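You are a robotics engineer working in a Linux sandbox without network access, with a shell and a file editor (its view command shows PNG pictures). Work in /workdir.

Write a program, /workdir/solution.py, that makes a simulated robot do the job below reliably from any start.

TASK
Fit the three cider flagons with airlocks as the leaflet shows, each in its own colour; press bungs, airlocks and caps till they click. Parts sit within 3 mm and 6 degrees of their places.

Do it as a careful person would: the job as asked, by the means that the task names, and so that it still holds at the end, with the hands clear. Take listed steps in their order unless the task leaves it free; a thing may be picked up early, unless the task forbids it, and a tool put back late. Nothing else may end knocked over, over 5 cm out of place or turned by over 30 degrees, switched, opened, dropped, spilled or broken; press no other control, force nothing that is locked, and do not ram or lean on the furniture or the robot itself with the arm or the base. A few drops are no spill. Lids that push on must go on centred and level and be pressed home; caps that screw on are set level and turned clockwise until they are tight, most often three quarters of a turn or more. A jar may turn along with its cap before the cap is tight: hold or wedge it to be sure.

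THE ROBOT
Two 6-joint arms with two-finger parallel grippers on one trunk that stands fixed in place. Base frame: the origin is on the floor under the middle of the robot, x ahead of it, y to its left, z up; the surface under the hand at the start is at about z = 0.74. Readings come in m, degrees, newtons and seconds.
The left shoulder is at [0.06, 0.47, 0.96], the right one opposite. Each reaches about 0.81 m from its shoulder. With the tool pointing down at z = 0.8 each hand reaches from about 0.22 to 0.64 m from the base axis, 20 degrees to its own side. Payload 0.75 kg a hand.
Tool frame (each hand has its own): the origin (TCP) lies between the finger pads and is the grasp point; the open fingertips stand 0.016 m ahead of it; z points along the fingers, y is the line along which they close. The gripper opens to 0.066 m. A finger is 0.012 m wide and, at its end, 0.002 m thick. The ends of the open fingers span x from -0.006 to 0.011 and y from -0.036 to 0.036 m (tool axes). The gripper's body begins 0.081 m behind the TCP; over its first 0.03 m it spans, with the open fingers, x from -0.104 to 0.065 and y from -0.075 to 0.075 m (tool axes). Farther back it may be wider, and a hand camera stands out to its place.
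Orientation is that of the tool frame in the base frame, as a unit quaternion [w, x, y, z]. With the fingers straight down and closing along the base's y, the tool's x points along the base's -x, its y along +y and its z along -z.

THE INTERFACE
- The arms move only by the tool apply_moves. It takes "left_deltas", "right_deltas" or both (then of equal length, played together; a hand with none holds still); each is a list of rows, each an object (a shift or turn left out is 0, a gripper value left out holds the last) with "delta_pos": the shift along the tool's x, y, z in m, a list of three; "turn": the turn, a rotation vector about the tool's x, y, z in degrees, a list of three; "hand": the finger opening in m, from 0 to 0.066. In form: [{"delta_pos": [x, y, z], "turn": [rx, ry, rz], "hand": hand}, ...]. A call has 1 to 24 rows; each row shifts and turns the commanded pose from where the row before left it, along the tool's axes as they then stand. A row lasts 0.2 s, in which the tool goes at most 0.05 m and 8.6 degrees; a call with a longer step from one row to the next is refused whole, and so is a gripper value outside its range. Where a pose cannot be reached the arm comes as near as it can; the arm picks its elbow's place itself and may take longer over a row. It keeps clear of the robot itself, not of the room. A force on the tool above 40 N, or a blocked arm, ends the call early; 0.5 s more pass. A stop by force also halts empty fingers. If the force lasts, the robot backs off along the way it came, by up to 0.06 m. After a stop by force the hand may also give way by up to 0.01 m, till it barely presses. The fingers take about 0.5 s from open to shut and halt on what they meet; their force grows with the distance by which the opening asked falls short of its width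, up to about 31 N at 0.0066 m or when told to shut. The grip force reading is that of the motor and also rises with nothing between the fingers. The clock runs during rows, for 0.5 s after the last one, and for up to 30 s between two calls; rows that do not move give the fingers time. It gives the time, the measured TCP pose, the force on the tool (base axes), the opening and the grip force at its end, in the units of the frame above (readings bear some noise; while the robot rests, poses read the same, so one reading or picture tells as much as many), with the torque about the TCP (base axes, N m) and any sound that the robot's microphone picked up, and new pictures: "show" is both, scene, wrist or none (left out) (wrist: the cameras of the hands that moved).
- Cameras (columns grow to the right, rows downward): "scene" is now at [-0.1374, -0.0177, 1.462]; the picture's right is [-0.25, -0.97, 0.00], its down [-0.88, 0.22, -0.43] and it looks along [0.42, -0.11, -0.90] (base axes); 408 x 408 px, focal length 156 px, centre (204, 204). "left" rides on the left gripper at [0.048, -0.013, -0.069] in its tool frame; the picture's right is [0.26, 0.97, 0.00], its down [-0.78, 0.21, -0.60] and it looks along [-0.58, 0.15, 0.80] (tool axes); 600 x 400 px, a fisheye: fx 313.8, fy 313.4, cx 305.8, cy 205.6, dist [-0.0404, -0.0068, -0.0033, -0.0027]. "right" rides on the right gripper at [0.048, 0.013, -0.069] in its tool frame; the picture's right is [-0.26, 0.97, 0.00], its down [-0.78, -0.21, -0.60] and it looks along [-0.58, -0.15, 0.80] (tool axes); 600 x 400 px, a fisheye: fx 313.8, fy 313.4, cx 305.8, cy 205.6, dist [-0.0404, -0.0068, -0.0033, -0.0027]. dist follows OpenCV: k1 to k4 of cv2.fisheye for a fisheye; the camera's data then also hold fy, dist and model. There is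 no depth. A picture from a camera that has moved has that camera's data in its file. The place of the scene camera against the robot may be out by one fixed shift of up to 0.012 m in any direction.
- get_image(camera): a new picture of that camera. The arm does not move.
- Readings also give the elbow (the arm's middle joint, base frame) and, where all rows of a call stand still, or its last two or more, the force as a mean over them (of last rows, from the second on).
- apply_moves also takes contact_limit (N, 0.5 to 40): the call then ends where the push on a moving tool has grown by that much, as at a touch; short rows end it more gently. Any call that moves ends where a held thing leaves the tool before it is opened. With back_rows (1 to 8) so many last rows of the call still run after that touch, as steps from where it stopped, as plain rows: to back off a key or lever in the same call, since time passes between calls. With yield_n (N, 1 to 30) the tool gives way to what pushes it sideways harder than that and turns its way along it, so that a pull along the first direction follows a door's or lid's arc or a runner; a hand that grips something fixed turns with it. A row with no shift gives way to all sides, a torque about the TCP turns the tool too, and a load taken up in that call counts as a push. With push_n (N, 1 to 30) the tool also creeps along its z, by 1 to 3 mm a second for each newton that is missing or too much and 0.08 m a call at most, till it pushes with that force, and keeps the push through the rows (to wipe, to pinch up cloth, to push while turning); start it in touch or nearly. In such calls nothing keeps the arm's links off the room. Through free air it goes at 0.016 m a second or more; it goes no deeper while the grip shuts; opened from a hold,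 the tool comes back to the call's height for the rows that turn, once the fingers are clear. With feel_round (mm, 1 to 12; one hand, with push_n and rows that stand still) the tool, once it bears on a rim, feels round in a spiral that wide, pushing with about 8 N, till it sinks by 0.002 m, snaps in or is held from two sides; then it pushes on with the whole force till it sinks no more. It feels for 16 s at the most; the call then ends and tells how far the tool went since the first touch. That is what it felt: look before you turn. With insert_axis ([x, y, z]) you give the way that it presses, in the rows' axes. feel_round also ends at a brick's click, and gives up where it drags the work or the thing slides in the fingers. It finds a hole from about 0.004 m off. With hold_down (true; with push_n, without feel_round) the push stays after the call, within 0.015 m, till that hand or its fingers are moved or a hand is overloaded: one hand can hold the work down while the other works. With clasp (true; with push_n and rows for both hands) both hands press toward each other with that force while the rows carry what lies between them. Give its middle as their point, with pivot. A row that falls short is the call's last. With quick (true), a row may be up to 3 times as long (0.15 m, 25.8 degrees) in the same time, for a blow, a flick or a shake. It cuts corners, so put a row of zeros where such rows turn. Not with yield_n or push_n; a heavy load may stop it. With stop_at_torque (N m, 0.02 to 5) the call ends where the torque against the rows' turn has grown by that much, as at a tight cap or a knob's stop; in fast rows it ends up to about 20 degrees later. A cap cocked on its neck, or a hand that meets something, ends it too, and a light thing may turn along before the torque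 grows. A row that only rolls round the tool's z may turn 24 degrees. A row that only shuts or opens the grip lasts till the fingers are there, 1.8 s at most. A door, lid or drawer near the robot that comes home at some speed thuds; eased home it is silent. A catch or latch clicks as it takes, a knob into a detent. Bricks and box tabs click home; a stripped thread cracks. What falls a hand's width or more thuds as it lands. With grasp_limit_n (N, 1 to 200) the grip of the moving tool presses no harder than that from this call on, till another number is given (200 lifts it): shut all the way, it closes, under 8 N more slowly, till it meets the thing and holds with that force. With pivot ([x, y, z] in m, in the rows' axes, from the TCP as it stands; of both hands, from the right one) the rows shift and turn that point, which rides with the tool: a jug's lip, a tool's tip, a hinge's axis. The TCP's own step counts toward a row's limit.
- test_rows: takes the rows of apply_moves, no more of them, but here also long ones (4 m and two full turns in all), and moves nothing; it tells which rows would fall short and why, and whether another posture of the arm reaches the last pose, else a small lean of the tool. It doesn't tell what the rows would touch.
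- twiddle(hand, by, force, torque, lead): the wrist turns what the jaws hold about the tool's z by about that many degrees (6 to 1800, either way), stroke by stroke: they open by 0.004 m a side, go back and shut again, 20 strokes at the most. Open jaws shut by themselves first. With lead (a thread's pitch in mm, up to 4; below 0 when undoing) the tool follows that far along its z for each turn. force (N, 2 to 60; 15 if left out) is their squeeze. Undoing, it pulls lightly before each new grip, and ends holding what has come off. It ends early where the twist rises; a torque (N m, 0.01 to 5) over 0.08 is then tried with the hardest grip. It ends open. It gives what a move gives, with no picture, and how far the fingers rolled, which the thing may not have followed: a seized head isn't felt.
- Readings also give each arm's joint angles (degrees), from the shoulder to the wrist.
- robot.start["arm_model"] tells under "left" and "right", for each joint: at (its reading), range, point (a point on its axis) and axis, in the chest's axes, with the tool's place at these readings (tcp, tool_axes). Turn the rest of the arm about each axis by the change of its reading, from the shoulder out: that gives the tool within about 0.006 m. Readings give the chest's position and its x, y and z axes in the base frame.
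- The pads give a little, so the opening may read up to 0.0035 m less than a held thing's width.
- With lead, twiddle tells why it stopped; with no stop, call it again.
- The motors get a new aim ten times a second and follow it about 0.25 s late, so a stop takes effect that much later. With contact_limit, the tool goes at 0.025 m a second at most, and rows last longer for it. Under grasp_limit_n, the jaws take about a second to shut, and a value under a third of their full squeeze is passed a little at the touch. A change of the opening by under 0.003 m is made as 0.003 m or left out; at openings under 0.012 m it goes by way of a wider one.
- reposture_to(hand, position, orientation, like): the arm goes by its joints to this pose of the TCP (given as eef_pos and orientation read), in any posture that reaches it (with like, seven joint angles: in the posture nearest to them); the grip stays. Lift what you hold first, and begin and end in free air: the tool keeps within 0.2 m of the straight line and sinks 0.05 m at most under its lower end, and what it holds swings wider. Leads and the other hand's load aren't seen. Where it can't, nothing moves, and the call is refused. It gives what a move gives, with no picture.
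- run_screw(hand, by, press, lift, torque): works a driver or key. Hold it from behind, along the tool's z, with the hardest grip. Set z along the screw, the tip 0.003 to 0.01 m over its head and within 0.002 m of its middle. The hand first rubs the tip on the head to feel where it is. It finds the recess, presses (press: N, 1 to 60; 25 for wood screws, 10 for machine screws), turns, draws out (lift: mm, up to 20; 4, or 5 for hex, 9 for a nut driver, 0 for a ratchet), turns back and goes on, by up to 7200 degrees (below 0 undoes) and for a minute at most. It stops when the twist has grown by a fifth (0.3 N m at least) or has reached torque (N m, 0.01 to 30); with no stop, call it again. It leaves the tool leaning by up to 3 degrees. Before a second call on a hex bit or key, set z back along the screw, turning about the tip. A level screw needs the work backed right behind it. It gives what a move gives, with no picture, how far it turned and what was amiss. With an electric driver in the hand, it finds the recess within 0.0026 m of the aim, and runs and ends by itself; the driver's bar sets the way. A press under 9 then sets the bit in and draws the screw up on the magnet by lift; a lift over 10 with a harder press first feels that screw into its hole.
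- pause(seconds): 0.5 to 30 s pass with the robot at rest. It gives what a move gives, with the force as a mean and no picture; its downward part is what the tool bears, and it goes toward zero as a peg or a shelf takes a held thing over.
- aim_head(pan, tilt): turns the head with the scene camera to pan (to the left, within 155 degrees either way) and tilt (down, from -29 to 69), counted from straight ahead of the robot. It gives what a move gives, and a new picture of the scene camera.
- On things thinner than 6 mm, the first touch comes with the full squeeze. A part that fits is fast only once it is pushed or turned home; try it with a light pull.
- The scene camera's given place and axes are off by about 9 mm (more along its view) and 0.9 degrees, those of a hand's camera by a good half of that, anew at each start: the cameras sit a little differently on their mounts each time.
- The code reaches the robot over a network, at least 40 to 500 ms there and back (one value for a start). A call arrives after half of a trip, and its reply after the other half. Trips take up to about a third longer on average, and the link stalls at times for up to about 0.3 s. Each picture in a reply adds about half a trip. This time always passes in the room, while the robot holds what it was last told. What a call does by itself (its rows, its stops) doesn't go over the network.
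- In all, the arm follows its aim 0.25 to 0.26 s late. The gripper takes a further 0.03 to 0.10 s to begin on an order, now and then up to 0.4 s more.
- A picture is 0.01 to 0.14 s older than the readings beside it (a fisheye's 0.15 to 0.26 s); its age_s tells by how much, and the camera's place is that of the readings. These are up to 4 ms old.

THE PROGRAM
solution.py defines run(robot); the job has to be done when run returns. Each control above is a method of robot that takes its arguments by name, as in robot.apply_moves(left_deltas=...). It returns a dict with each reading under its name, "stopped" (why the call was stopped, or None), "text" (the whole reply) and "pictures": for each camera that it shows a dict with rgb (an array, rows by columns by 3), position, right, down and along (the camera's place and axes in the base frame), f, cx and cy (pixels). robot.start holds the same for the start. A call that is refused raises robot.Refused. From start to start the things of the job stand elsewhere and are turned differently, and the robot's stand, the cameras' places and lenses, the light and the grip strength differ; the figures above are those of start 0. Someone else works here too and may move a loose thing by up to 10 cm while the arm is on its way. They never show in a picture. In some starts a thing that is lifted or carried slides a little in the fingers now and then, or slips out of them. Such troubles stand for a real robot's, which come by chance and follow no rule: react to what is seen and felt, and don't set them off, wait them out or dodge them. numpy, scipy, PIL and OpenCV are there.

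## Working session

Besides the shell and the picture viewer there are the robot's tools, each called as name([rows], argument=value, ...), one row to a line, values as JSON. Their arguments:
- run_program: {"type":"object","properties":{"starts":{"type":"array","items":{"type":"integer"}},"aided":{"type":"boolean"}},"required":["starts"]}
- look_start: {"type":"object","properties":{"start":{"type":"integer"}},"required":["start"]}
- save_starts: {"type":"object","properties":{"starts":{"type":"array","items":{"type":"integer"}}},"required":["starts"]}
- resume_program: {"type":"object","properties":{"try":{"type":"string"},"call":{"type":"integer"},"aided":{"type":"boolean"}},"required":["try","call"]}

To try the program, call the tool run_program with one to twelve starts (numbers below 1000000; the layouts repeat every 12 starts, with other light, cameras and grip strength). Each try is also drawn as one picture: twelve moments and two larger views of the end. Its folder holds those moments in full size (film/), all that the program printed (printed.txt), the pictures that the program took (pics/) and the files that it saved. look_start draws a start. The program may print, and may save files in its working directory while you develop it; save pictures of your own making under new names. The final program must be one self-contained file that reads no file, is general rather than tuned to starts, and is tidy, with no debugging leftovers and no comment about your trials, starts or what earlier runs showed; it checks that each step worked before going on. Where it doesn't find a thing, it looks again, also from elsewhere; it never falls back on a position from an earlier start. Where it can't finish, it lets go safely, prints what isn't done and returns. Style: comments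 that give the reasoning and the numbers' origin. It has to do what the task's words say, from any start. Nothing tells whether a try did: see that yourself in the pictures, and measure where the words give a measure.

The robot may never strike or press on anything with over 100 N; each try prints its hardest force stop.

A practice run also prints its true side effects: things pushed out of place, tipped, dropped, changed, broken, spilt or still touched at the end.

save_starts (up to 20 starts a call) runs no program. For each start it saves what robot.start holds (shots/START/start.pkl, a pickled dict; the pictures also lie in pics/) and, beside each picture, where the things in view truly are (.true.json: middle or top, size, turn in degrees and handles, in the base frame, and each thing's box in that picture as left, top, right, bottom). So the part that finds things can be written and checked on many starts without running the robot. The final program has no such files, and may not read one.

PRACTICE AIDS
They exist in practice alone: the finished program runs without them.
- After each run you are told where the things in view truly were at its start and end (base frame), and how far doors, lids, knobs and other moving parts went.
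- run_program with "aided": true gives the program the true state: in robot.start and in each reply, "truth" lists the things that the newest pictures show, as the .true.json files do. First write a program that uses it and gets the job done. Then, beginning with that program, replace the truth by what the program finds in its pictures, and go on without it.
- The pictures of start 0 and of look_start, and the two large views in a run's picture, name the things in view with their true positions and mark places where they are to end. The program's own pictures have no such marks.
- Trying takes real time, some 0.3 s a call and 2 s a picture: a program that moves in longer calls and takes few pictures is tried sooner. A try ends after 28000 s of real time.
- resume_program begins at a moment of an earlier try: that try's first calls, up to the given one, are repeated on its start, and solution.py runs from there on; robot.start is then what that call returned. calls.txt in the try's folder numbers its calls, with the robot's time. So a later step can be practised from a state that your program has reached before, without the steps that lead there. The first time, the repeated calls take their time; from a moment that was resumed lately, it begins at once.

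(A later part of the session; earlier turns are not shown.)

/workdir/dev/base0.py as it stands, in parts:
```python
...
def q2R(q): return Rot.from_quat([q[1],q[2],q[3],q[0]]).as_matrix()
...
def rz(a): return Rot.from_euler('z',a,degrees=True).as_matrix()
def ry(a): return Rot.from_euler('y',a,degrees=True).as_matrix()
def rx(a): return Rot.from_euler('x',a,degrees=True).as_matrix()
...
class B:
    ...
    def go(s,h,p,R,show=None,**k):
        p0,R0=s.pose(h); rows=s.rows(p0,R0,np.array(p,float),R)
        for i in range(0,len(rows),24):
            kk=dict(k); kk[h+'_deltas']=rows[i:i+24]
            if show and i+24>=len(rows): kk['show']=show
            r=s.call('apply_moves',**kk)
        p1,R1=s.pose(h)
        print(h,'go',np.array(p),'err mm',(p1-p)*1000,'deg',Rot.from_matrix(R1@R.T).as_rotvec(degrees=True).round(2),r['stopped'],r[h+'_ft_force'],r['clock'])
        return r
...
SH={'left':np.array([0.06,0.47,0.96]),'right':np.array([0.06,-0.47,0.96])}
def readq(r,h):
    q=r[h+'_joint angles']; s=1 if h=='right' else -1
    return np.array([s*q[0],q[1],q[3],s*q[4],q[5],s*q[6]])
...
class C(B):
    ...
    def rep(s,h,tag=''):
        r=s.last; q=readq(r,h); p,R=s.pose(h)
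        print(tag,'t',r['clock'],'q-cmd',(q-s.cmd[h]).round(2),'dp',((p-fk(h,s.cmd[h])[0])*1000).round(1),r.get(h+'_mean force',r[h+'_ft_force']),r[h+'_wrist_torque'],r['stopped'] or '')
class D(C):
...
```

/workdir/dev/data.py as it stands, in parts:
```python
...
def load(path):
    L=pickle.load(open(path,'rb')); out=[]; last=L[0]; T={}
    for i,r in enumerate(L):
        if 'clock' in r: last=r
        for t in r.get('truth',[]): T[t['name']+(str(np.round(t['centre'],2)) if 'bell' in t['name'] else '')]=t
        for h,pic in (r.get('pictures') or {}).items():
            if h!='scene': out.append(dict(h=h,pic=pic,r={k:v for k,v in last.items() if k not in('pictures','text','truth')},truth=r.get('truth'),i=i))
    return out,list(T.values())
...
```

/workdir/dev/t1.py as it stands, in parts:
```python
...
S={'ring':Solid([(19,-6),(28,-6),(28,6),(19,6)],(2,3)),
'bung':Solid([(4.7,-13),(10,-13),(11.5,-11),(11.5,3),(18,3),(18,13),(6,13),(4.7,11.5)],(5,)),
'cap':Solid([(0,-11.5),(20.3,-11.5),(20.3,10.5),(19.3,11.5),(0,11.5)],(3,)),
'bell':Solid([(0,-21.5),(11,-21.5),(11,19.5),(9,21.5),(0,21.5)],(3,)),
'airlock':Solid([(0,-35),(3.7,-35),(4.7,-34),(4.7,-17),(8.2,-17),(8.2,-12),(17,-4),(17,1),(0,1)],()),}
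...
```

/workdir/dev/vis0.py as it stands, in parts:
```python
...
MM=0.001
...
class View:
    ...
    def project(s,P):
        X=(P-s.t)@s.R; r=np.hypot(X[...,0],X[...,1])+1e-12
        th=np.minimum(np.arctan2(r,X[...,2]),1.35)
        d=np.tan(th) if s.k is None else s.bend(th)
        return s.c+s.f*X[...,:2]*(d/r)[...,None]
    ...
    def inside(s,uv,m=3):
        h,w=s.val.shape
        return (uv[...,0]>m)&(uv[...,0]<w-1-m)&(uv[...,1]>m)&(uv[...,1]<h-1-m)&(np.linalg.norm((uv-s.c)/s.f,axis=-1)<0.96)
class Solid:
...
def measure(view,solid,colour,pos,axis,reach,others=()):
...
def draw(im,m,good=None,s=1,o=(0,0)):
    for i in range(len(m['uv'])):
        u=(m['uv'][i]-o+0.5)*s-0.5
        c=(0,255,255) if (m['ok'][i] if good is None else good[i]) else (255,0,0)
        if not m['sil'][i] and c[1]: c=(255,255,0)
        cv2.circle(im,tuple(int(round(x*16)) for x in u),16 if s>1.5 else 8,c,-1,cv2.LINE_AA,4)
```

```bash
cd /workdir; cat > dev/t4.py <<'E'
import sys,pickle; sys.path.insert(0,'dev')
from vis0 import *
from base0 import q2R,readq,fk
from t1 import S
from scipy.optimize import least_squares
np.set_printoptions(precision=2,suppress=True,linewidth=170)
M=pickle.load(open('dev/mounts.pkl','rb'))
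def parts(T):
    for t in T:
        k=t['name'].split()[-1]
        if k in S:
            y=np.radians(t['yaw'])
            yield k,t['name'].split()[0],np.array(t['centre']),(np.array([0,0,1.]) if k!='airlock' else -np.array([np.cos(y),np.sin(y),0]))
def move(v,t0,R0,x): v.t=t0+x[:3]; v.R=Rot.from_rotvec(x[3:]).as_matrix()@R0
out=[]
for s in map(int,sys.argv[1:]):
    D,T=pickle.load(open(f'dev/d{s}.pkl','rb')); P=list(parts(T)); out=[]
    for d in D:
        h=d['h']; v=View(d['pic']); R=q2R(d['r'][h+'_orientation']); p=np.array(d['r'][h+'_eef_pos']); mt,mR=M[s,h]
        t0=p+R@mt; R0=R@mR; move(v,t0,R0,np.zeros(6))
        bl={}
        for c in('red','green','purple'):
            n,lab,st,ce=cv2.connectedComponentsWithStats((v.m[c]>.5).astype(np.uint8)); bl[c]=ce[1:][st[1:,4]>40]
        Q=[(c,q-(0.012*a if k=='airlock' else 0)) for k,c,q,a in P if c in bl and len(bl[c]) and v.inside(v.project(q),10)]
        if len(Q)<4: continue
        def f(x):
            move(v,t0,R0,x); r=[]
            for c,q in Q:
                e=bl[c]-v.project(q); r.append(e[np.linalg.norm(e,axis=1).argmin()])
            return np.r_[np.ravel(r),x[:3]/0.004,x[3:]/0.03]
        x=np.zeros(6)
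        for sc in(15,6,2): x=least_squares(f,x,loss='cauchy',f_scale=sc,x_scale=[.01]*3+[.03]*3).x
        for reach in(5,3,2,2):
            move(v,t0,R0,x); t1,R1=v.t,v.R; Js=[];os_=[];n=0
            for k,c,q,a in P:
                if c=='float' or not v.inside(v.project(q),5): continue
                m=measure(v,S[k],c,q,a,reach)
                if m is None or m['ok'].mean()<0.5: continue
                ok=m['ok']&m['sil']; Js.append(-np.c_[m['G'],np.cross(m['W']-v.t,m['G'])][ok]); os_.append(m['off'][ok]); n+=1
            if n<4: break
            H=np.diag([0.02**-2]*3+[0.1**-2]*3); b=-H@x
            for J,o in zip(Js,os_):
                w=1/(1+(o/(reach/2))**2)/(0.5**2)*min(1,6/max(len(o),1)); H+=J.T@(J*w[:,None]); b+=J.T@(w*o)
            x=x+np.linalg.solve(H,b)
        if n<4: continue
        move(v,t0,R0,x); Rt=v.R@mR.T; pt=v.t-Rt@mt; med=np.median(np.abs(np.concatenate(os_))); sd=np.sqrt(np.diag(np.linalg.inv(H)))
        out.append(dict(h=h,i=d['i'],q=readq(d['r'],h),t=v.t,R=v.R,H=H,med=med,n=n,p=p,Rr=R,pt=pt,Rt=Rt))
        if s in(0,4): print(s,h[0],readq(d['r'],h).round(0),'dp',(pt-p)*1000,'dr',np.degrees(x[3:]),n,round(med,2),'sd',(sd[:3]*1000).max().round(1),np.degrees(sd[3:]).max().round(2))
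    pickle.dump(out,open(f'dev/pnp{s}.pkl','wb'))
E
export OMP_NUM_THREADS=1; time (python3 dev/t4.py 0 1 2 3 5 6 > v/o1.txt & python3 dev/t4.py 4 7 8 9 10 11 > v/o2.txt; wait); cat v/o1.txt v/o2.txt | tr -s ' '
```

```text
0 r [ 4. -6. 90. -0. 96. 4.] dp [-1.01 0.46 0.09] dr [2.3 2.04 0.86] 7 0.23 sd 2.5 0.33
0 l [-64. 38. 43. -0. 100. -64.] dp [-5.49 -4.94 1.67] dr [-1.81 -0.95 1.32] 5 0.32 sd 2.2 0.31
0 r [-20. 2. 77. 0. 111. 0.] dp [3.61 0.65 0.94] dr [3.5 1.26 1.2 ] 5 0.26 sd 6.3 0.81
0 r [ 15. 3. 77. 0. 111. 0.] dp [-0.78 -1.3 1.69] dr [1.96 2.48 0.98] 10 0.31 sd 1.6 0.2
0 r [ 15. 3. 77. 0. 111. 0.] dp [-1.41 -1.33 1.73] dr [1.96 2.28 1.05] 9 0.32 sd 1.9 0.24
0 r [ 52. 8. 70. 4. 112. 20.] dp [ 1.97 -5.43 2.92] dr [-0.25 2.92 1.15] 9 0.28 sd 1.6 0.2
0 r [45. 24. 55. 0. 93. 0.] dp [-0.63 -6.66 0.03] dr [0.05 2.6 1.06] 6 0.24 sd 2.5 0.37
0 r [15. 24. 55. -0. 92. 0.] dp [-3.05 -2.42 -0.28] dr [1.36 1.99 1.06] 5 0.23 sd 4.3 0.64
0 r [ 10. -6. 110. 0. 69. -0.] dp [-1.99 0.07 -1.22] dr [1.75 1.94 0.05] 6 0.35 sd 2.0 0.37
0 r [ 10. -11. 129. 0. 39. -0.] dp [-0.61 -1.1 -2.44] dr [ 1.1 2.11 -0.54] 5 0.34 sd 1.4 0.33
0 r [ 10. -14. 128. 0. 42. 55.] dp [-0.52 -1.83 -2.77] dr [ 1.18 2.03 -0.25] 5 0.36 sd 1.2 0.21
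0 r [ 10. -14. 127. -0. 43. -55.] dp [ 0.07 -2.86 -2.05] dr [ 1.42 2.56 -0.2 ] 5 0.34 sd 2.8 0.6
0 r [ 10. -18. 126. -0. 44. -119.] dp [ 2.76 -3.05 -4.77] dr [1.54 2.7 0.27] 7 0.29 sd 1.4 0.17
0 r [ -3. -19. 129. 34. 44. -58.] dp [2.39 1. 0.36] dr [2.27 0.86 0.86] 5 0.3 sd 3.0 0.61
0 l [-15. 3. 77. 0. 111. -0.] dp [-2.2 -1.55 2.37] dr [-0.18 -2.06 1.25] 4 0.21 sd 4.5 0.42
0 l [-53. 8. 71. -4. 112. -21.] dp [-4.85 -3.57 -0.31] dr [-1.6 -1.46 1.3 ] 5 0.23 sd 5.1 0.67
0 l [-45. 23. 55. -0. 93. 0.] dp [-3.52 -2.84 1.56] dr [-1.8 -1.4 1.2] 7 0.22 sd 1.6 0.2
0 l [-63. 40. 55. -0. 61. -0.] dp [-4.87 -4.59 3.28] dr [-2.27 -0.52 1.1 ] 6 0.27 sd 0.6 0.11
0 l [-63. 42. 51. 0. 65. 54.] dp [-4.13 -4.82 2.14] dr [-2.37 -0.41 1.09] 5 0.3 sd 0.9 0.12
0 l [-63. 38. 52. 0. 63. 120.] dp [-4.25 -5.66 6.55] dr [-1.89 -0.26 0.96] 5 0.38 sd 1.5 0.24
0 l [-57. 40. 48. -22. 59. 37.] dp [-4.94 -3.18 3.34] dr [-1.94 -0.31 1.86] 5 0.3 sd 2.1 0.17
0 l [-47. 11. 124. 0. 21. -0.] dp [-3.91 -4.68 2.8 ] dr [-2.01 -1.17 1.18] 7 0.33 sd 0.5 0.08
4 r [55. 33. 52. 0. 96. 55.] dp [-0.52 -1.5 0.29] dr [ 0.02 0.94 -0.97] 9 0.36 sd 0.7 0.12
4 l [-39. 3. 82. 0. 96. -39.] dp [-1.84 -7.18 2.97] dr [-2.44 -0.27 -3.03] 7 0.28 sd 1.9 0.27
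4 r [-20. 4. 77. -0. 111. 0.] dp [2.29 3.66 6.68] dr [ 0.3 0.65 -1.01] 4 0.29 sd 6.2 0.84
4 r [ 15. 4. 77. -0. 111. -0.] dp [-0.65 0.98 1.25] dr [ 0.52 0.65 -0.99] 6 0.3 sd 2.2 0.29
4 r [ 15. 4. 77. -0. 112. -0.] dp [-0.58 0.76 1.24] dr [ 0.48 0.85 -0.96] 5 0.3 sd 3.2 0.43
4 r [ 53. 8. 71. 4. 112. 21.] dp [ 0.17 -1.19 1.9 ] dr [-0.06 1.07 -0.85] 6 0.24 sd 1.8 0.24
4 r [45. 24. 55. 0. 93. 0.] dp [-1.19 -1.67 -0.04] dr [ 0.36 0.98 -0.85] 8 0.32 sd 1.3 0.17
4 r [15. 24. 55. 0. 92. 0.] dp [ 0.18 -0.66 1.25] dr [ 0.8 1.13 -0.9 ] 5 0.34 sd 4.4 0.64
4 r [35. 30. 58. 0. 83. -0.] dp [-1.84 -2.45 -0.44] dr [ 0.7 0.8 -1.01] 6 0.36 sd 1.3 0.2
4 r [35. 24. 85. -0. 49. 0.] dp [-1.76 -3.16 -1.78] dr [ 0.78 0.64 -1.34] 4 0.33 sd 1.4 0.37
4 r [ 35. 21. 83. 0. 52. -55.] dp [ 2.32 -2.87 -0.46] dr [ 0.66 1.51 -1.08] 5 0.37 sd 1.9 0.26
4 r [ 35. 19. 83. 0. 51. -120.] dp [ 1.46 -1.84 -1.03] dr [ 0.6 1.35 -1.07] 8 0.37 sd 0.7 0.12
4 r [ 28. 17. 89. 29. 45. -48.] dp [-1.8 -1.64 1.05] dr [ 0.82 1.18 -0.88] 6 0.35 sd 1.2 0.15
4 l [-15. 3. 77. -0. 112. -0.] dp [ 0.73 -4.84 3.19] dr [-2.34 -1.11 -3.17] 7 0.29 sd 2.3 0.28
4 l [-15. 3. 77. -0. 112. -0.] dp [ 0.88 -5.33 3.5 ] dr [-2.31 -1.04 -3.15] 6 0.3 sd 2.3 0.28
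4 l [-53. 8. 71. -3. 112. -21.] dp [-5.72 -4.92 -0.97] dr [-3.44 0.13 -3.1 ] 6 0.25 sd 1.9 0.25
4 l [-45. 24. 54. 0. 93. -0.] dp [-3.94 -3.17 1.45] dr [-2.52 -0.92 -3.15] 7 0.28 sd 1.9 0.27
4 l [-15. 24. 55. 0. 92. -0.] dp [ 3.42 -0.62 3.87] dr [-1.68 -0.9 -3.16] 5 0.3 sd 4.8 0.72
4 l [-43. 42. 37. 0. 92. -0.] dp [-2.69 -2.73 1.81] dr [-2.36 -0.9 -3.11] 5 0.31 sd 1.5 0.24
4 l [-43. 38. 63. 0. 58. -0.] dp [-1.48 -2.92 4.21] dr [-1.89 -1.32 -2.3 ] 4 0.23 sd 0.8 0.18
4 l [-43. 35. 61. -0. 61. 55.] dp [-0.8 -1.61 3.98] dr [-1.89 -1.35 -2.55] 5 0.38 sd 1.1 0.17
4 l [-43. 33. 62. 0. 59. 119.] dp [-0.63 -2.8 4.76] dr [-1.57 -1.58 -2.39] 4 0.31 sd 2.2 0.32
4 l [-37. 30. 70. -25. 51. 42.] dp [-1.07 -0.47 11.05] dr [-1.07 -2.47 -0.66] 4 0.28 sd 4.5 0.46
real	0m20.768s
user	0m35.829s
sys	0m0.379s
```

```bash
cd /workdir; cat > dev/t5.py <<'E'
import sys,pickle; sys.path.insert(0,'dev')
from base0 import *
np.set_printoptions(precision=2,suppress=True,linewidth=170)
def chain(h,a):
    R1=rz(a[0]); R2=R1@ry(a[1]); e=SH[h]+R2@[0.06,0,0.3]; R3=R2@ry(a[2]-90); w=e+R3@[0.3,0,0]; R4=R3@rx(a[3]); R5=R4@ry(a[4]); R6=R5@rx(a[5])
    return [np.eye(3),R1,R2,R3,R4,R5,R6],[(SH[h],R1[:,2]),(SH[h],R1[:,1]),(e,R1[:,1]),(w,R3[:,0]),(w,R4[:,1]),(w,R5[:,0])],w+R6@[.1997,0,0],e,w
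def basis(h,o,model):
    Rs,ax,p,e,w=chain(h,o['q']); t=o['t']; cols=[];sd=[]
    rot=lambda c,a:np.r_[np.cross(a,t-c),a]
    for m in model.split():
        if m=='J': cols+=[rot(c,a) for c,a in ax]; sd+=[.05]*6
        if m=='Jt': cols+=[rot(p,a) for c,a in ax]; sd+=[.05]*6
        if m[0]=='R': cols+=[rot(p,a) for a in Rs[int(m[1])].T]; sd+=[.05]*3
        if m[0]=='T': cols+=[np.r_[a,0,0,0] for a in Rs[int(m[1])].T]; sd+=[.005]*3
        if m=='C': cols+=[rot(t,a) for a in Rs[6].T]; sd+=[.004]*3
        if m=='G':
            for j in(1,2,4):
                c,a=ax[j]; tau=np.cross(p*.4+w*.6-c,[0,0,-1])@a; cols.append(rot(c,a)*tau); sd.append(.05)
    return np.array(cols).T,np.array(sd)
D=[(s,h,[o for o in pickle.load(open(f'dev/pnp{s}.pkl','rb')) if o['h']==h and o['med']<0.45]) for s in range(12) for h in('right','left')]
M=pickle.load(open('dev/mounts.pkl','rb'))
for model in ['J','J C','J G C','J T6 C','J G T6 C','R0 T0 C','R1 T1 C','R1 T0 C','R3 T1 C','R5 T1 C','R6 T1 C','R5 T5 C','Jt T1 C','Jt T0 T6 C','J R1 T0 T6 C','J R5 T0 T6 C','J Jt T6 C','J Jt G T0 T6 C']:
    chi=[];ep=[];er=[];X=[]
    for s,h,os_ in D:
        if len(os_)<5: continue
        Bs=[];ys=[]
        for o in os_:
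            B,sd=basis(h,o,model); t0=o['p']+o['Rr']@M[s,h][0]; R0=o['Rr']@M[s,h][1]
            Bs.append(B); ys.append(np.r_[o['t']-t0,Rot.from_matrix(o['R']@R0.T).as_rotvec()])
        A=np.diag(sd**-2.)+sum(B.T@o['H']@B for B,o in zip(Bs,os_)); b=sum(B.T@o['H']@y for B,o,y in zip(Bs,os_,ys)); X.append(np.linalg.solve(A,b))
        for B,o,y in zip(Bs,os_,ys):
            x=np.linalg.solve(A-B.T@o['H']@B,b-B.T@o['H']@y); r=y-B@x; chi.append(r@o['H']@r)
            if np.sqrt(np.diag(np.linalg.inv(o['H'])))[:3].max()<0.0015: ep.append(np.linalg.norm(r[:3]+np.cross(r[3:],o['pt']-o['t']))); er.append(np.linalg.norm(r[3:]))
    print(f'{model:16s} LOO chi',np.percentile(chi,[50,90]),'mm',np.percentile(ep,[50,90])*1000,'deg',np.degrees(np.percentile(er,[50,90])))
    if model in sys.argv[1:]: X=np.array(X); print(np.c_[np.degrees(X[:,:6]),X[:,6:]*1000].round(1))
E
python3 dev/t5.py 'J T6 C'
```

```text
J                LOO chi [ 63.5  282.97] mm [1.96 4.19] deg [0.33 0.58]
J C              LOO chi [ 50.2  293.91] mm [1.68 3.93] deg [0.3  0.52]
J G C            LOO chi [ 49.92 268.64] mm [1.82 4.1 ] deg [0.3  0.62]
J T6 C           LOO chi [ 40.33 255.  ] mm [1.58 3.85] deg [0.27 0.48]
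[[-0.9  1.1 -1.4  2.   2.5 -2.1 -0.1  0.3 -1.8 11.4 -8.2  1.6]
 [-0.5 -0.7  0.7 -0.1 -1.8 -1.6  0.9 -2.3 -2.5 -1.3 -5.3  5.3]
 [-1.8 -0.5  0.4  5.  -1.  -0.2  0.2 -0.2 -3.6 -2.8 -8.5 -2.2]
 [ 0.4 -0.4 -0.  -1.2  1.1 -2.3  0.6 -0.1 -0.4 -0.6 -3.3  4.6]
 [ 0.4 -1.2  1.2 -0.3 -2.5  0.2  2.3  0.8 -4.6 -2.6 -4.  -0.1]
 [ 0.8 -0.3  0.1 -2.4  0.3  2.5 -0.1  1.  -1.4  0.8 -1.2 -3.9]
 [-0.9  0.  -0.4  1.9  1.4 -1.3  0.7  0.2 -0.8  1.4 -3.9 -2.7]
 [-0.8 -1.2  1.8  0.7 -3.5 -2.9  0.7 -0.9 -3.9 -7.  -8.1  1.1]
 [-0.4  0.4 -0.5  0.8  0.8  0.7 -0.9 -0.1 -1.1  0.3 -2.5  1.5]
 [ 0.3 -0.8  1.1 -1.7 -2.2  2.6  0.5 -0.1 -4.  11.3 -5.5  1.3]
 [ 2.2 -1.8  3.3 -2.7 -6.2  2.4 -0.6 -0.1 -2.2  9.8  1.   3.6]
 [-1.1  0.8 -0.9  4.   1.  -0.6 -2.2  0.9  1.3 -0.9  3.6 -3.2]
 [-0.5 -1.   1.   2.8 -1.8  1.7  1.8 -0.6 -2.7 -2.  -2.6  3.2]
 [ 1.   0.5 -0.7 -2.2  1.4  1.  -1.9  0.9 -1.2 -0.6 -1.9  0.4]
 [-0.2  0.  -0.1  0.7  0.3 -0.4 -1.  -0.3 -0.9 -0.6  0.3  0.2]
 [ 0.2  1.4 -1.9  0.7  3.   4.2 -1.   0.1 -0.5  4.2 -0.4  2.1]
 [ 1.3 -0.3  0.5 -3.2 -1.1  1.5 -8.1  5.  -1.8  1.3  2.  -4.9]
 [ 0.7  0.  -0.2 -1.6  1.   2.4 -0.3  0.5 -2.  -0.6 -8.7 -0.9]
 [-2.  -0.8  0.3  6.4 -0.1  3.7  1.4 -0.5 -2.4 -1.5 -2.1  0.6]
 [-0.2 -0.1  0.2  0.4 -0.5  1.3 -0.5  0.3 -1.  -0.2 -0.7  1.1]
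 [ 0.5  0.6 -0.6 -1.9  0.8  0.  -1.9  0.1 -0.8  0.1 -2.   5.5]
 [-0.7  0.4 -0.4  2.2  0.1 -2.6 -1.7 -0.  -0.5 -2.1  1.5 -0.6]
 [-1.5 -0.1 -0.2  3.9  0.6  1.5  0.9 -0.4 -2.3  3.1 -7.6  1.4]
 [-0.1  0.   0.1 -0.2 -1.1  1.2 -1.5  0.3 -1.9 -0.5  2.  -2. ]]
J G T6 C         LOO chi [ 44.   285.37] mm [1.56 3.83] deg [0.25 0.54]
R0 T0 C          LOO chi [ 778.  5615.3] mm [ 4.15 11.03] deg [0.66 2.49]
R1 T1 C          LOO chi [ 250.41 1747.17] mm [2.92 7.95] deg [0.59 1.83]
R1 T0 C          LOO chi [ 278.49 1763.04] mm [3.2  7.12] deg [0.62 1.66]
R3 T1 C          LOO chi [153.36 968.73] mm [2.89 6.45] deg [0.38 0.81]
R5 T1 C          LOO chi [ 513.47 4784.21] mm [2.78 6.27] deg [0.88 2.72]
R6 T1 C          LOO chi [ 996.17 6644.5 ] mm [ 9.58 26.6 ] deg [1.73 4.09]
R5 T5 C          LOO chi [ 545.96 4629.22] mm [2.89 5.47] deg [0.83 2.52]
Jt T1 C          LOO chi [ 90.87 651.29] mm [2.41 5.34] deg [0.36 0.86]
Jt T0 T6 C       LOO chi [ 55.24 476.89] mm [2.41 6.8 ] deg [0.33 1.31]
J R1 T0 T6 C     LOO chi [17.59 67.98] mm [1.31 2.34] deg [0.2  0.39]
J R5 T0 T6 C     LOO chi [17.89 70.11] mm [1.36 2.72] deg [0.2  0.45]
J Jt T6 C        LOO chi [ 40.64 352.23] mm [1.51 3.2 ] deg [0.25 0.47]
J Jt G T0 T6 C   LOO chi [ 18.58 115.2 ] mm [1.23 2.38] deg [0.2  0.39]
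```

```bash
cd /workdir; cat > dev/t6.py <<'E'
import sys,pickle; sys.path.insert(0,'dev')
from vis0 import *
FL=Solid([(12,-45),(17,-45),(44,-100),(44,-62),(42,-53),(36,-43),(27,-35),(17.5,-29),(17.5,-1),(16.5,0),(13.5,0),(12,-1.5)],(7,9,10))
def box(v,im,lo,hi,c,col):
    P=np.array([[(lo,hi)[i][0],(lo,hi)[j][1],(lo,hi)[k][2]] for i in(0,1) for j in(0,1) for k in(0,1)])*MM+c
    for a in range(8):
        for b in(1,2,4):
            if not a&b:
                u=v.project(np.linspace(P[a],P[a|b],20)); cv2.polylines(im,[((u+.5)*1.5*16).astype(np.int32)],False,col,1,cv2.LINE_AA,4)
ims=[]
for s,idx in((0,(8,9,11)),(4,(7,9,5))):
    D,T=pickle.load(open(f'dev/d{s}.pkl','rb')); c=np.array([t for t in T if 'carrier' in t['name']][0]['centre']); c[2]=0.74
    O=pickle.load(open(f'dev/pnp{s}.pkl','rb'))
    for k in idx:
        o=O[k]; d=[d for d in D if d['i']==o['i'] and d['h']==o['h']][0]; v=View(d['pic']); v.t=o['t']; v.R=o['R']
        im=cv2.resize(d['pic']['rgb'][...,::-1],None,fx=1.5,fy=1.5,interpolation=cv2.INTER_CUBIC)
        for y in(-.11,0,.11):
            m=measure(v,FL,None,c+[0,y,.14],[0,0,1.],2)
            if m: draw(im,m,None,1.5)
        box(v,im,(-58,-175,0),(58,-165,70),c,(255,255,0)); box(v,im,(-58,165,0),(58,175,70),c,(255,255,0)); box(v,im,(50,-165,0),(58,165,40),c,(0,255,0));box(v,im,(-58,-165,0),(-50,165,40),c,(0,255,0))
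        ims.append(im)
cv2.imwrite('v/a.png',np.vstack([np.hstack(ims[i:i+2]) for i in(0,2,4)]))
E
python3 dev/t6.py
```

```text
(no output)
```

View /workdir/v/a.png

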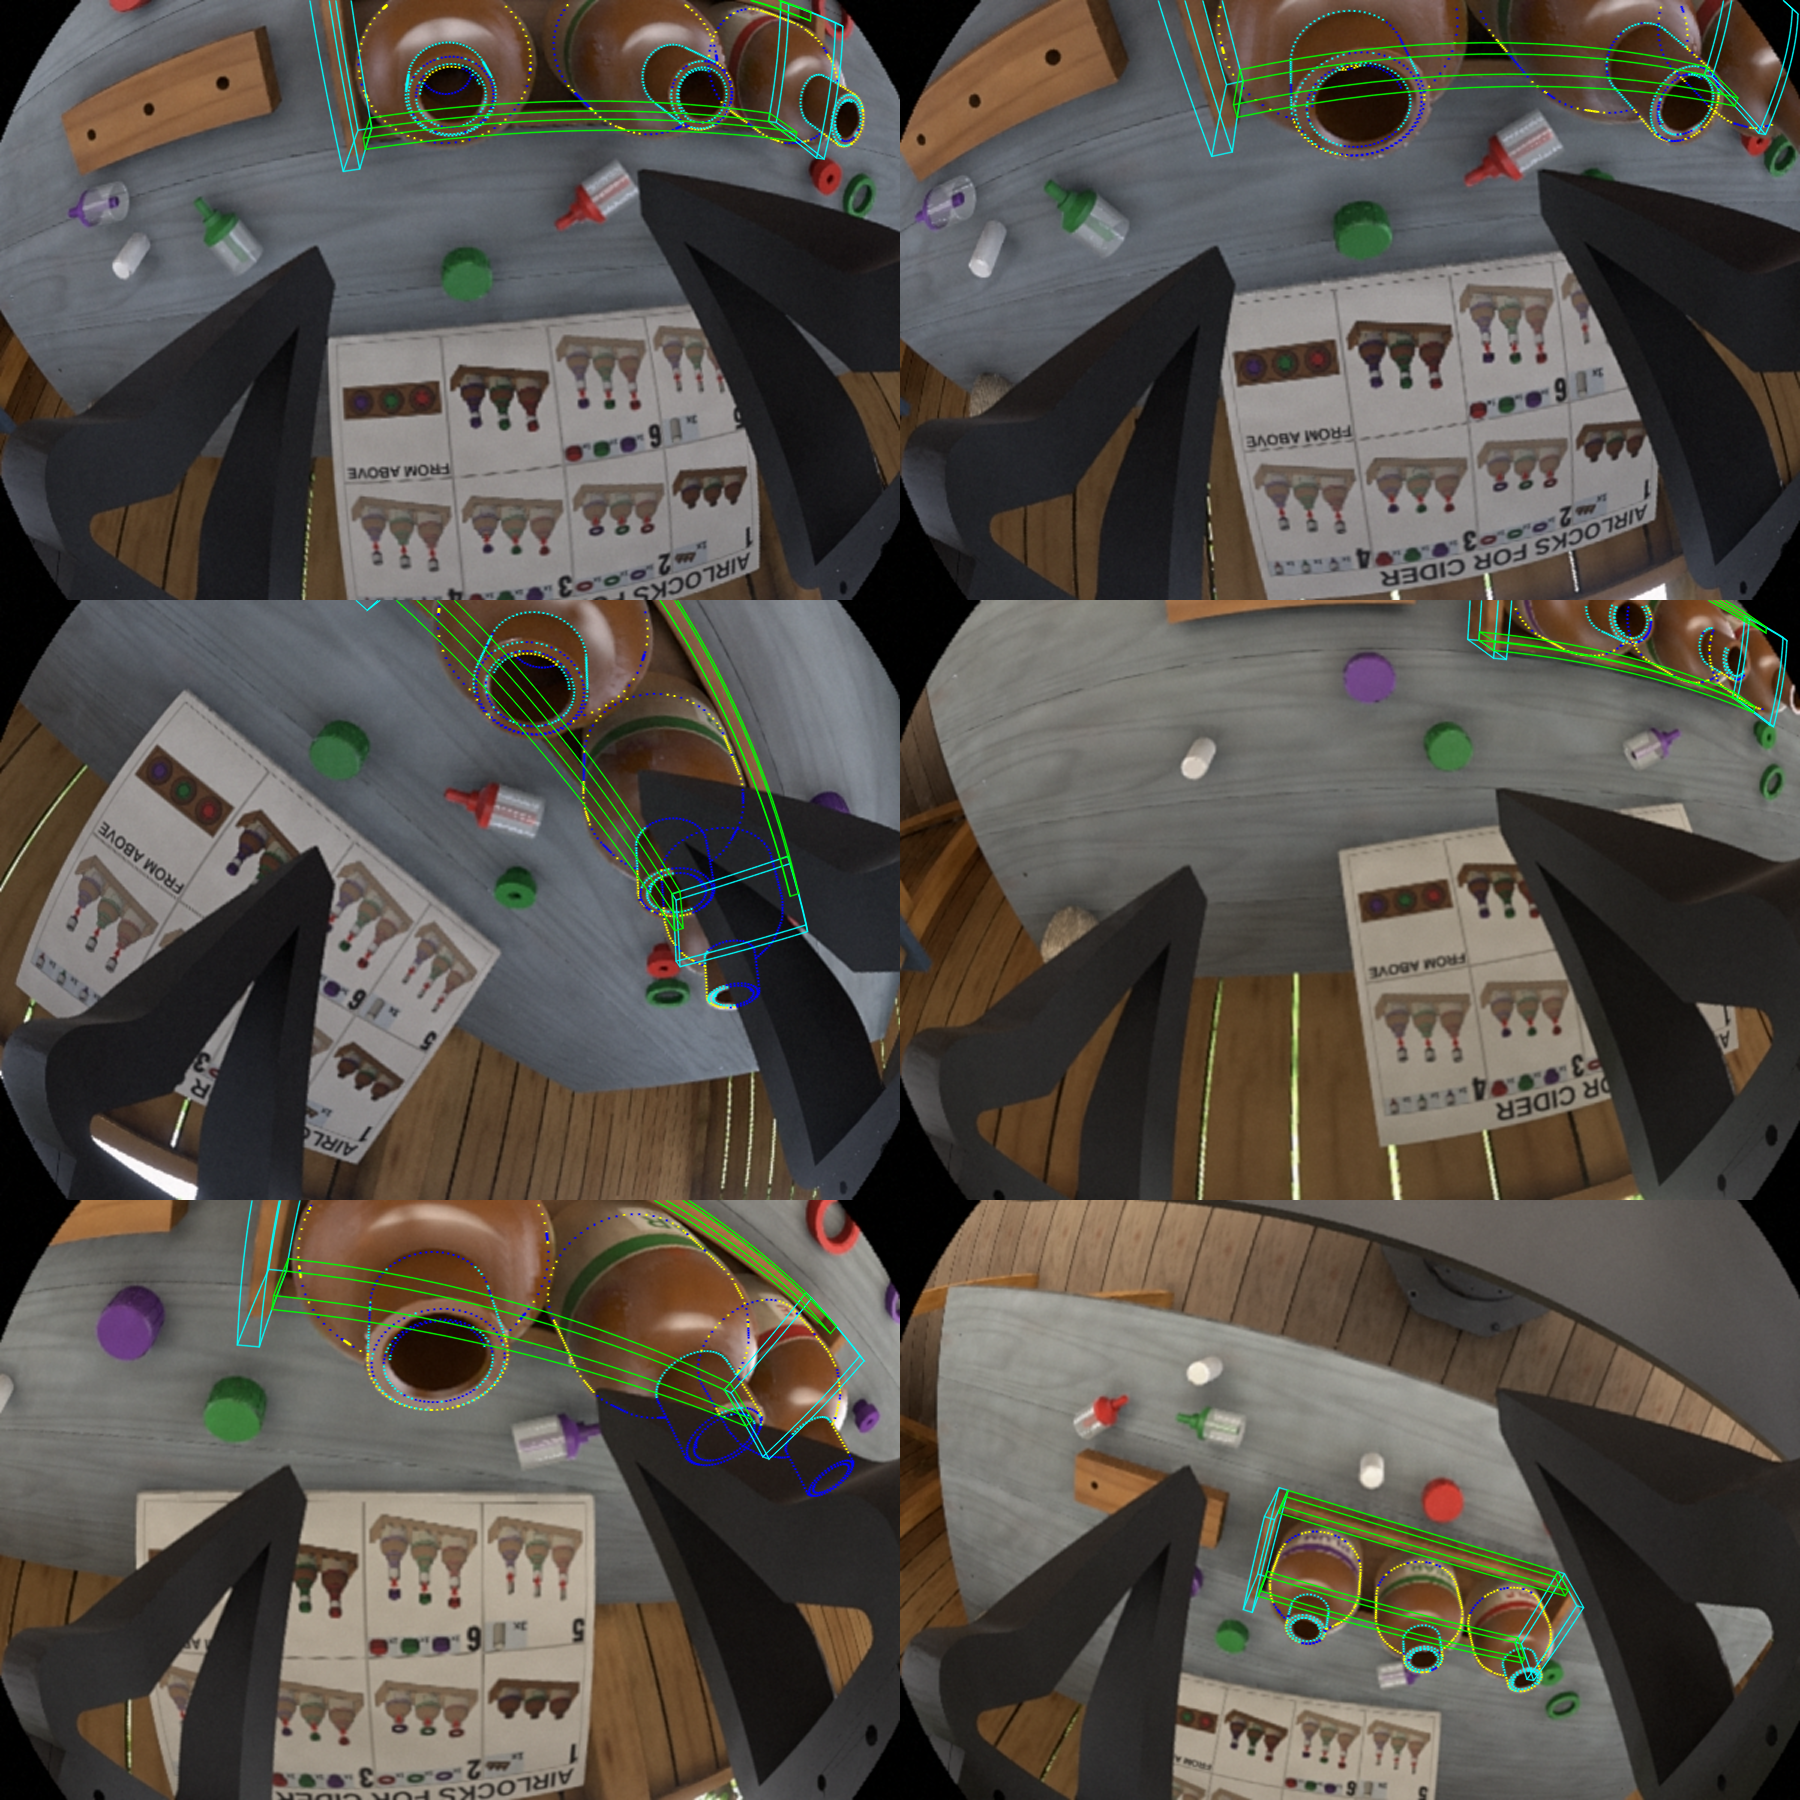

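```bash
cd /workdir; cat > dev/t7.py <<'E'
import sys,pickle; sys.path.insert(0,'dev')
from base0 import *
src=open('dev/t5.py').read(); exec(src[src.index('def chain'):src.index('def basis')])
np.set_printoptions(precision=3,suppress=True,linewidth=170)
rows=[]
for s in range(12):
    D,T=pickle.load(open(f'dev/d{s}.pkl','rb'))
    for d in D:
        r=d['r'];h=d['h']
        if '_cmd' not in r: continue
        q=readq(r,h); Rs,ax,p,e,w=chain(h,q); F=np.array(r.get(h+'_mean force',r[h+'_ft_force'])); Tq=np.array(r[h+'_wrist_torque'])
        tau=np.array([np.cross(a,p-c)@F+a@Tq for c,a in ax]); u=rz(q[0])[:,0]
        rows.append(np.r_[q-r['_cmd'][h],tau,(e-SH[h])@u,(w-e)@u,(p-w)@u,(p-np.array(r[h+'_eef_pos']))*1000,s])
R=np.array(rows); print(len(R),R[:,15:18].mean(0),R[:,15:18].std(0))
for j in range(6):
    A=np.c_[R[:,6+j],R[:,12:15],np.ones(len(R))]; x=np.linalg.lstsq(A,R[:,j],rcond=None)[0]
    print(j,'lag=',x,'rms',np.std(A@x-R[:,j]).round(3),'tau pct',np.percentile(R[:,6+j],[2,10,30,50,70,90,98]),'lag',np.percentile(R[:,j],[2,10,50,90,98]))
for s in range(12):
    k=R[:,18]==s; A=np.c_[R[k,7],R[k,12:15],np.ones(k.sum())]; x=np.linalg.lstsq(A,R[k,1],rcond=None)[0]; print(s,x,np.std(A@x-R[k,1]).round(2),R[k,7].min().round(2),R[k,7].max().round(2),R[k,8].min().round(2),R[k,8].max().round(2))
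E
python3 dev/t7.py; sed -i "s/'J Jt T6 C',/'J T0 C','J R0 T0 C','J R0 T0 T6 C',/" dev/t5.py; python3 dev/t5.py 'J R0 T0 T6 C' | tail -29
```

```text
339 [ 0.297 -0.043 -0.089] [0.239 0.338 0.327]
0 lag= [-0.021 -0.39   0.599  0.212 -0.134] rms 0.161 tau pct [-0.784 -0.268 -0.107 -0.006  0.119  0.314  0.93 ] lag [-0.392 -0.2   -0.     0.2    0.33 ]
1 lag= [-0.181 -3.658 23.252 11.322 -5.422] rms 0.824 tau pct [-1.997 -1.555  0.002  0.493  0.976  1.781  2.356] lag [-0.083  0.122  0.761  2.589  2.982]
2 lag= [ 0.087 -0.374  5.263  0.775 -1.161] rms 0.357 tau pct [-4.16  -3.295 -2.032 -0.122  2.914  4.159  4.748] lag [-0.435 -0.196  0.312  0.99   1.391]
3 lag= [-0.791  0.308 -1.764 -0.424  0.48 ] rms 0.234 tau pct [-0.29  -0.138 -0.045  0.005  0.049  0.147  0.289] lag [-0.663 -0.201  0.     0.211  0.607]
4 lag= [ 0.008  0.402 -2.773  1.497  0.771] rms 0.281 tau pct [-3.416 -2.231 -1.195 -0.196  1.688  3.224  3.76 ] lag [-0.474 -0.274  0.106  0.491  0.733]
5 lag= [ 0.888 -0.491  3.11   0.664 -0.867] rms 0.295 tau pct [-0.079 -0.046 -0.019  0.     0.023  0.051  0.076] lag [-0.708 -0.36  -0.     0.3    0.664]
0 [-0.299 -2.337 22.808  8.537 -5.546] 0.67 -2.09 2.18 -4.42 4.88
1 [ 0.082 -4.406 16.843  6.722 -3.408] 0.82 -2.12 2.82 -4.01 4.68
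2 [-0.141 -5.479 26.407 11.932 -6.064] 0.8 -1.87 2.37 -4.07 4.37
3 [-0.355 -7.682 27.894 16.512 -6.124] 0.68 -2.07 2.61 -4.15 4.81
4 [-0.29  -5.832 29.351 15.609 -6.754] 0.78 -1.94 2.73 -4.64 4.86
5 [-0.021 -2.946 23.985 12.805 -5.646] 0.8 -2.08 2.62 -4.28 4.42
6 [  0.048 -19.815  13.224  16.406  -0.533] 0.75 -1.96 1.77 -3.5 4.31
7 [ 0.112 -8.448 18.89  16.04  -3.601] 0.88 -1.41 2.6 -3.84 4.51
8 [-0.471 -5.935 37.249 13.977 -9.239] 0.6 -2.03 2.28 -5.32 4.74
9 [-0.121 -6.273 24.531 13.031 -5.448] 0.83 -1.99 2.45 -4.19 4.81
10 [ -0.125 -13.889   9.115  15.727  -0.095] 0.71 -1.97 1.85 -3.52 4.38
11 [-0.349 -2.809 25.716 10.631 -6.418] 0.75 -1.68 1.99 -3.56 4.35
J R5 T0 T6 C     LOO chi [17.89 70.11] mm [1.36 2.72] deg [0.2  0.45]
J T0 C           LOO chi [24.25 90.24] mm [1.51 3.16] deg [0.21 0.5 ]
J R0 T0 C        LOO chi [19.39 79.24] mm [1.34 2.45] deg [0.2  0.36]
J R0 T0 T6 C     LOO chi [16.58 63.54] mm [1.22 2.27] deg [0.2  0.37]
[[ -0.7   0.1   0.    2.2   2.2  -1.    3.1  -5.    3.9   7.3  -2.5   0.8  -0.2   0.9  -0.6  -2.4  -3.2  -1. ]
 [ -0.    0.   -0.2   0.   -1.7  -1.2  -2.3   0.9   2.   -7.8   0.1   0.9   1.   -0.3  -1.5  -0.9  -5.2   1.6]
 [ -1.6   0.    0.1   4.9  -1.2  -0.2   5.6  -3.8  -0.7  -2.9  -4.5   3.1   0.4   1.1  -0.9  -1.   -2.2  -3.6]
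 [  0.1  -0.1  -0.4  -0.9   1.1  -2.2  -5.5  15.8   5.9   4.    2.3   1.5   0.5  -0.4  -1.8  -0.2  -5.8   6.3]
 [  0.3  -0.4   0.2  -0.4  -2.3  -0.4   3.1   5.2  -7.2  -5.9  -1.7  -3.1  -1.6   2.2  -0.8  -0.5  -1.6  -4. ]
 [  0.7  -0.3  -0.1  -2.4   0.3   2.6  -1.6   3.1   1.5   0.4   1.3  -2.1  -1.2   0.2  -1.3   0.1  -0.8  -2.3]
 [ -1.2   0.3  -0.3   2.    1.3  -0.6   0.8  -0.6  15.1  -0.2   1.5   3.4   0.9   0.6  -1.2  -0.1  -4.1  -3.5]
 [ -0.3   0.3  -0.1   0.8  -3.1  -2.9  -0.5  -0.2   0.5 -10.6  -0.5   1.6  -0.1  -0.1  -1.8  -0.3  -4.9   1.9]
 [ -0.5   0.1  -0.3   1.    0.8   1.   -3.   -1.7   5.9   0.9   0.5  -2.5  -1.5  -0.3  -1.1  -0.   -2.    1.9]
 [  0.6  -0.   -0.3  -1.5  -2.    3.5  -1.1   5.8   0.9  -7.1   0.5  -1.1  -0.8  -0.3  -1.8   0.4  -2.    0.8]
 [  1.6   1.7  -1.1  -3.1  -4.6   1.4   8.9  -5.1 -18.4 -18.1  -3.3   4.9   2.    2.1  -2.    1.8  -7.8  -4.2]
 [ -1.2   0.4  -0.1   4.1   0.8  -0.8   3.8   2.9   0.6   4.2  -3.8   0.3  -3.    0.4  -1.6  -0.7  -2.3  -2.5]
 [ -0.6   0.1  -0.7   2.5  -1.4   1.    2.6   6.6  -8.   -6.4  -2.9  -0.1   0.6   0.2  -1.4  -0.1  -1.3   2.4]
 [  0.7   0.2   0.   -2.3   1.    0.6  -2.5  -1.2  -3.    3.6   2.8   3.1   0.3  -0.6  -0.5   0.5   0.6   3.9]
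 [  0.   -0.   -0.2   0.5   0.4  -0.7   2.6   4.1  -9.2   2.   -2.5  -1.   -0.7   1.2  -1.   -0.1  -0.4  -2.2]
 [ -0.5  -0.3   0.6   0.5   2.2   4.4  -1.5   0.4   6.8  11.3   1.5   0.3  -0.3   0.4  -0.4   0.8   1.2  -0.4]
 [  1.3   0.2   0.2  -3.4  -1.    1.2  -0.1  -2.6  -6.6  -1.8   1.6   1.6  -7.2   4.1  -3.6   0.3  -3.1  -4.2]
 [  0.5  -0.2  -0.1  -1.6   1.    2.4   0.7   5.6   4.3   3.7   0.8  -1.1  -1.    0.5  -2.3   1.   -9.   -0.9]
 [ -1.8  -0.2  -0.8   6.2   0.2   3.6   6.5   5.4  -2.7  -1.4  -7.1  -2.4  -0.1   1.2  -0.5   0.9   1.3  -1.3]
 [  0.    0.2  -0.1   0.4  -0.5   1.1   0.6  -2.2  -7.   -3.4  -0.8   1.7   0.1   0.7  -0.4  -0.1   0.2   0.6]
 [  0.5   0.    0.1  -1.7   0.7   0.2  -2.9  -3.9   2.4   2.4   1.3  -1.2  -1.2  -0.2  -1.1   0.5  -2.2   6.1]
 [ -0.6   0.1  -0.3   2.2   0.1  -2.6   3.5  -0.3  -0.1  -0.2  -2.7  -2.5  -2.4   0.8  -1.1  -1.5  -0.3  -2.3]
 [ -1.4  -0.4  -0.1   4.    0.7   2.1   5.5   1.7   5.2   2.   -3.6  -3.9  -1.3   1.7  -0.6  -0.   -1.9  -3.9]
 [ -0.3   0.1   0.   -0.2  -0.9   1.5  -3.8  -4.1   9.   -0.5   0.1   0.1  -1.6   1.   -1.7   0.3   2.6  -3.4]]
J Jt G T0 T6 C   LOO chi [ 18.58 115.2 ] mm [1.23 2.38] deg [0.2  0.39]
```

```bash
cd /workdir; sed -i 's/tau=np.array(\[np.cross(a,p-c)@F+a@Tq for c,a in ax\])/tau=np.array([np.cross(a,w-c)@F+a@Tq*(j>2) for j,(c,a) in enumerate(ax)])/' dev/t7.py; python3 dev/t7.py
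```

```text
339 [ 0.297 -0.043 -0.089] [0.239 0.338 0.327]
0 lag= [ 0.441 -0.242  0.54   0.139 -0.138] rms 0.148 tau pct [-0.294 -0.183 -0.076 -0.01   0.089  0.204  0.309] lag [-0.392 -0.2   -0.     0.2    0.33 ]
1 lag= [0.564 3.063 0.666 0.706 0.356] rms 0.223 tau pct [-1.86  -1.541 -1.204 -0.553  1.713  2.499  2.821] lag [-0.083  0.122  0.761  2.589  2.982]
2 lag= [ 0.248  0.338  2.149  0.412 -0.347] rms 0.359 tau pct [-1.492 -1.363 -0.958  0.029  0.921  1.469  1.743] lag [-0.435 -0.196  0.312  0.99   1.391]
3 lag= [ 1.188  0.366 -2.277 -0.663  0.628] rms 0.244 tau pct [-0.108 -0.077 -0.045  0.004  0.045  0.075  0.095] lag [-0.663 -0.201  0.     0.211  0.607]
4 lag= [ 0.567  0.207 -1.054  0.984  0.291] rms 0.261 tau pct [-0.286 -0.236 -0.058  0.155  0.245  0.3    0.326] lag [-0.474 -0.274  0.106  0.491  0.733]
5 lag= [ 0.888 -0.491  3.11   0.664 -0.867] rms 0.295 tau pct [-0.079 -0.046 -0.019  0.     0.023  0.051  0.076] lag [-0.708 -0.36  -0.     0.3    0.664]
0 [ 0.499  2.971 -1.723  0.823  1.061] 0.16 -2.07 3.29 -1.64 2.01
1 [ 0.517  1.983  2.818  0.792 -0.139] 0.27 -1.91 3.57 -1.53 1.87
2 [0.579 2.434 1.274 0.818 0.261] 0.18 -1.57 2.83 -1.29 1.52
3 [ 0.557  1.394 -0.963  1.156  1.048] 0.22 -1.54 2.69 -1.52 1.84
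4 [ 0.55   3.925 -0.869  0.964  0.674] 0.26 -1.6 2.73 -1.57 1.72
5 [ 0.538  3.012  4.553  1.108 -0.703] 0.24 -1.86 2.72 -1.51 1.65
6 [ 0.628  5.713 -1.733 -1.425  0.734] 0.14 -1.78 2.54 -1.36 1.57
7 [ 0.598  4.596 -1.195 -0.409  0.678] 0.23 -1.57 2.76 -1.09 1.33
8 [ 0.571  3.652  1.861  0.896 -0.087] 0.2 -2.03 3.02 -1.43 1.79
9 [ 0.574  3.489 -0.046  0.733  0.551] 0.19 -1.62 2.59 -1.56 1.85
10 [ 0.59   3.801 -4.297  0.628  1.677] 0.15 -1.74 2.49 -1.39 1.63
11 [ 0.584  2.36   1.638 -0.114  0.164] 0.2 -1.87 3.24 -1.39 1.48
```

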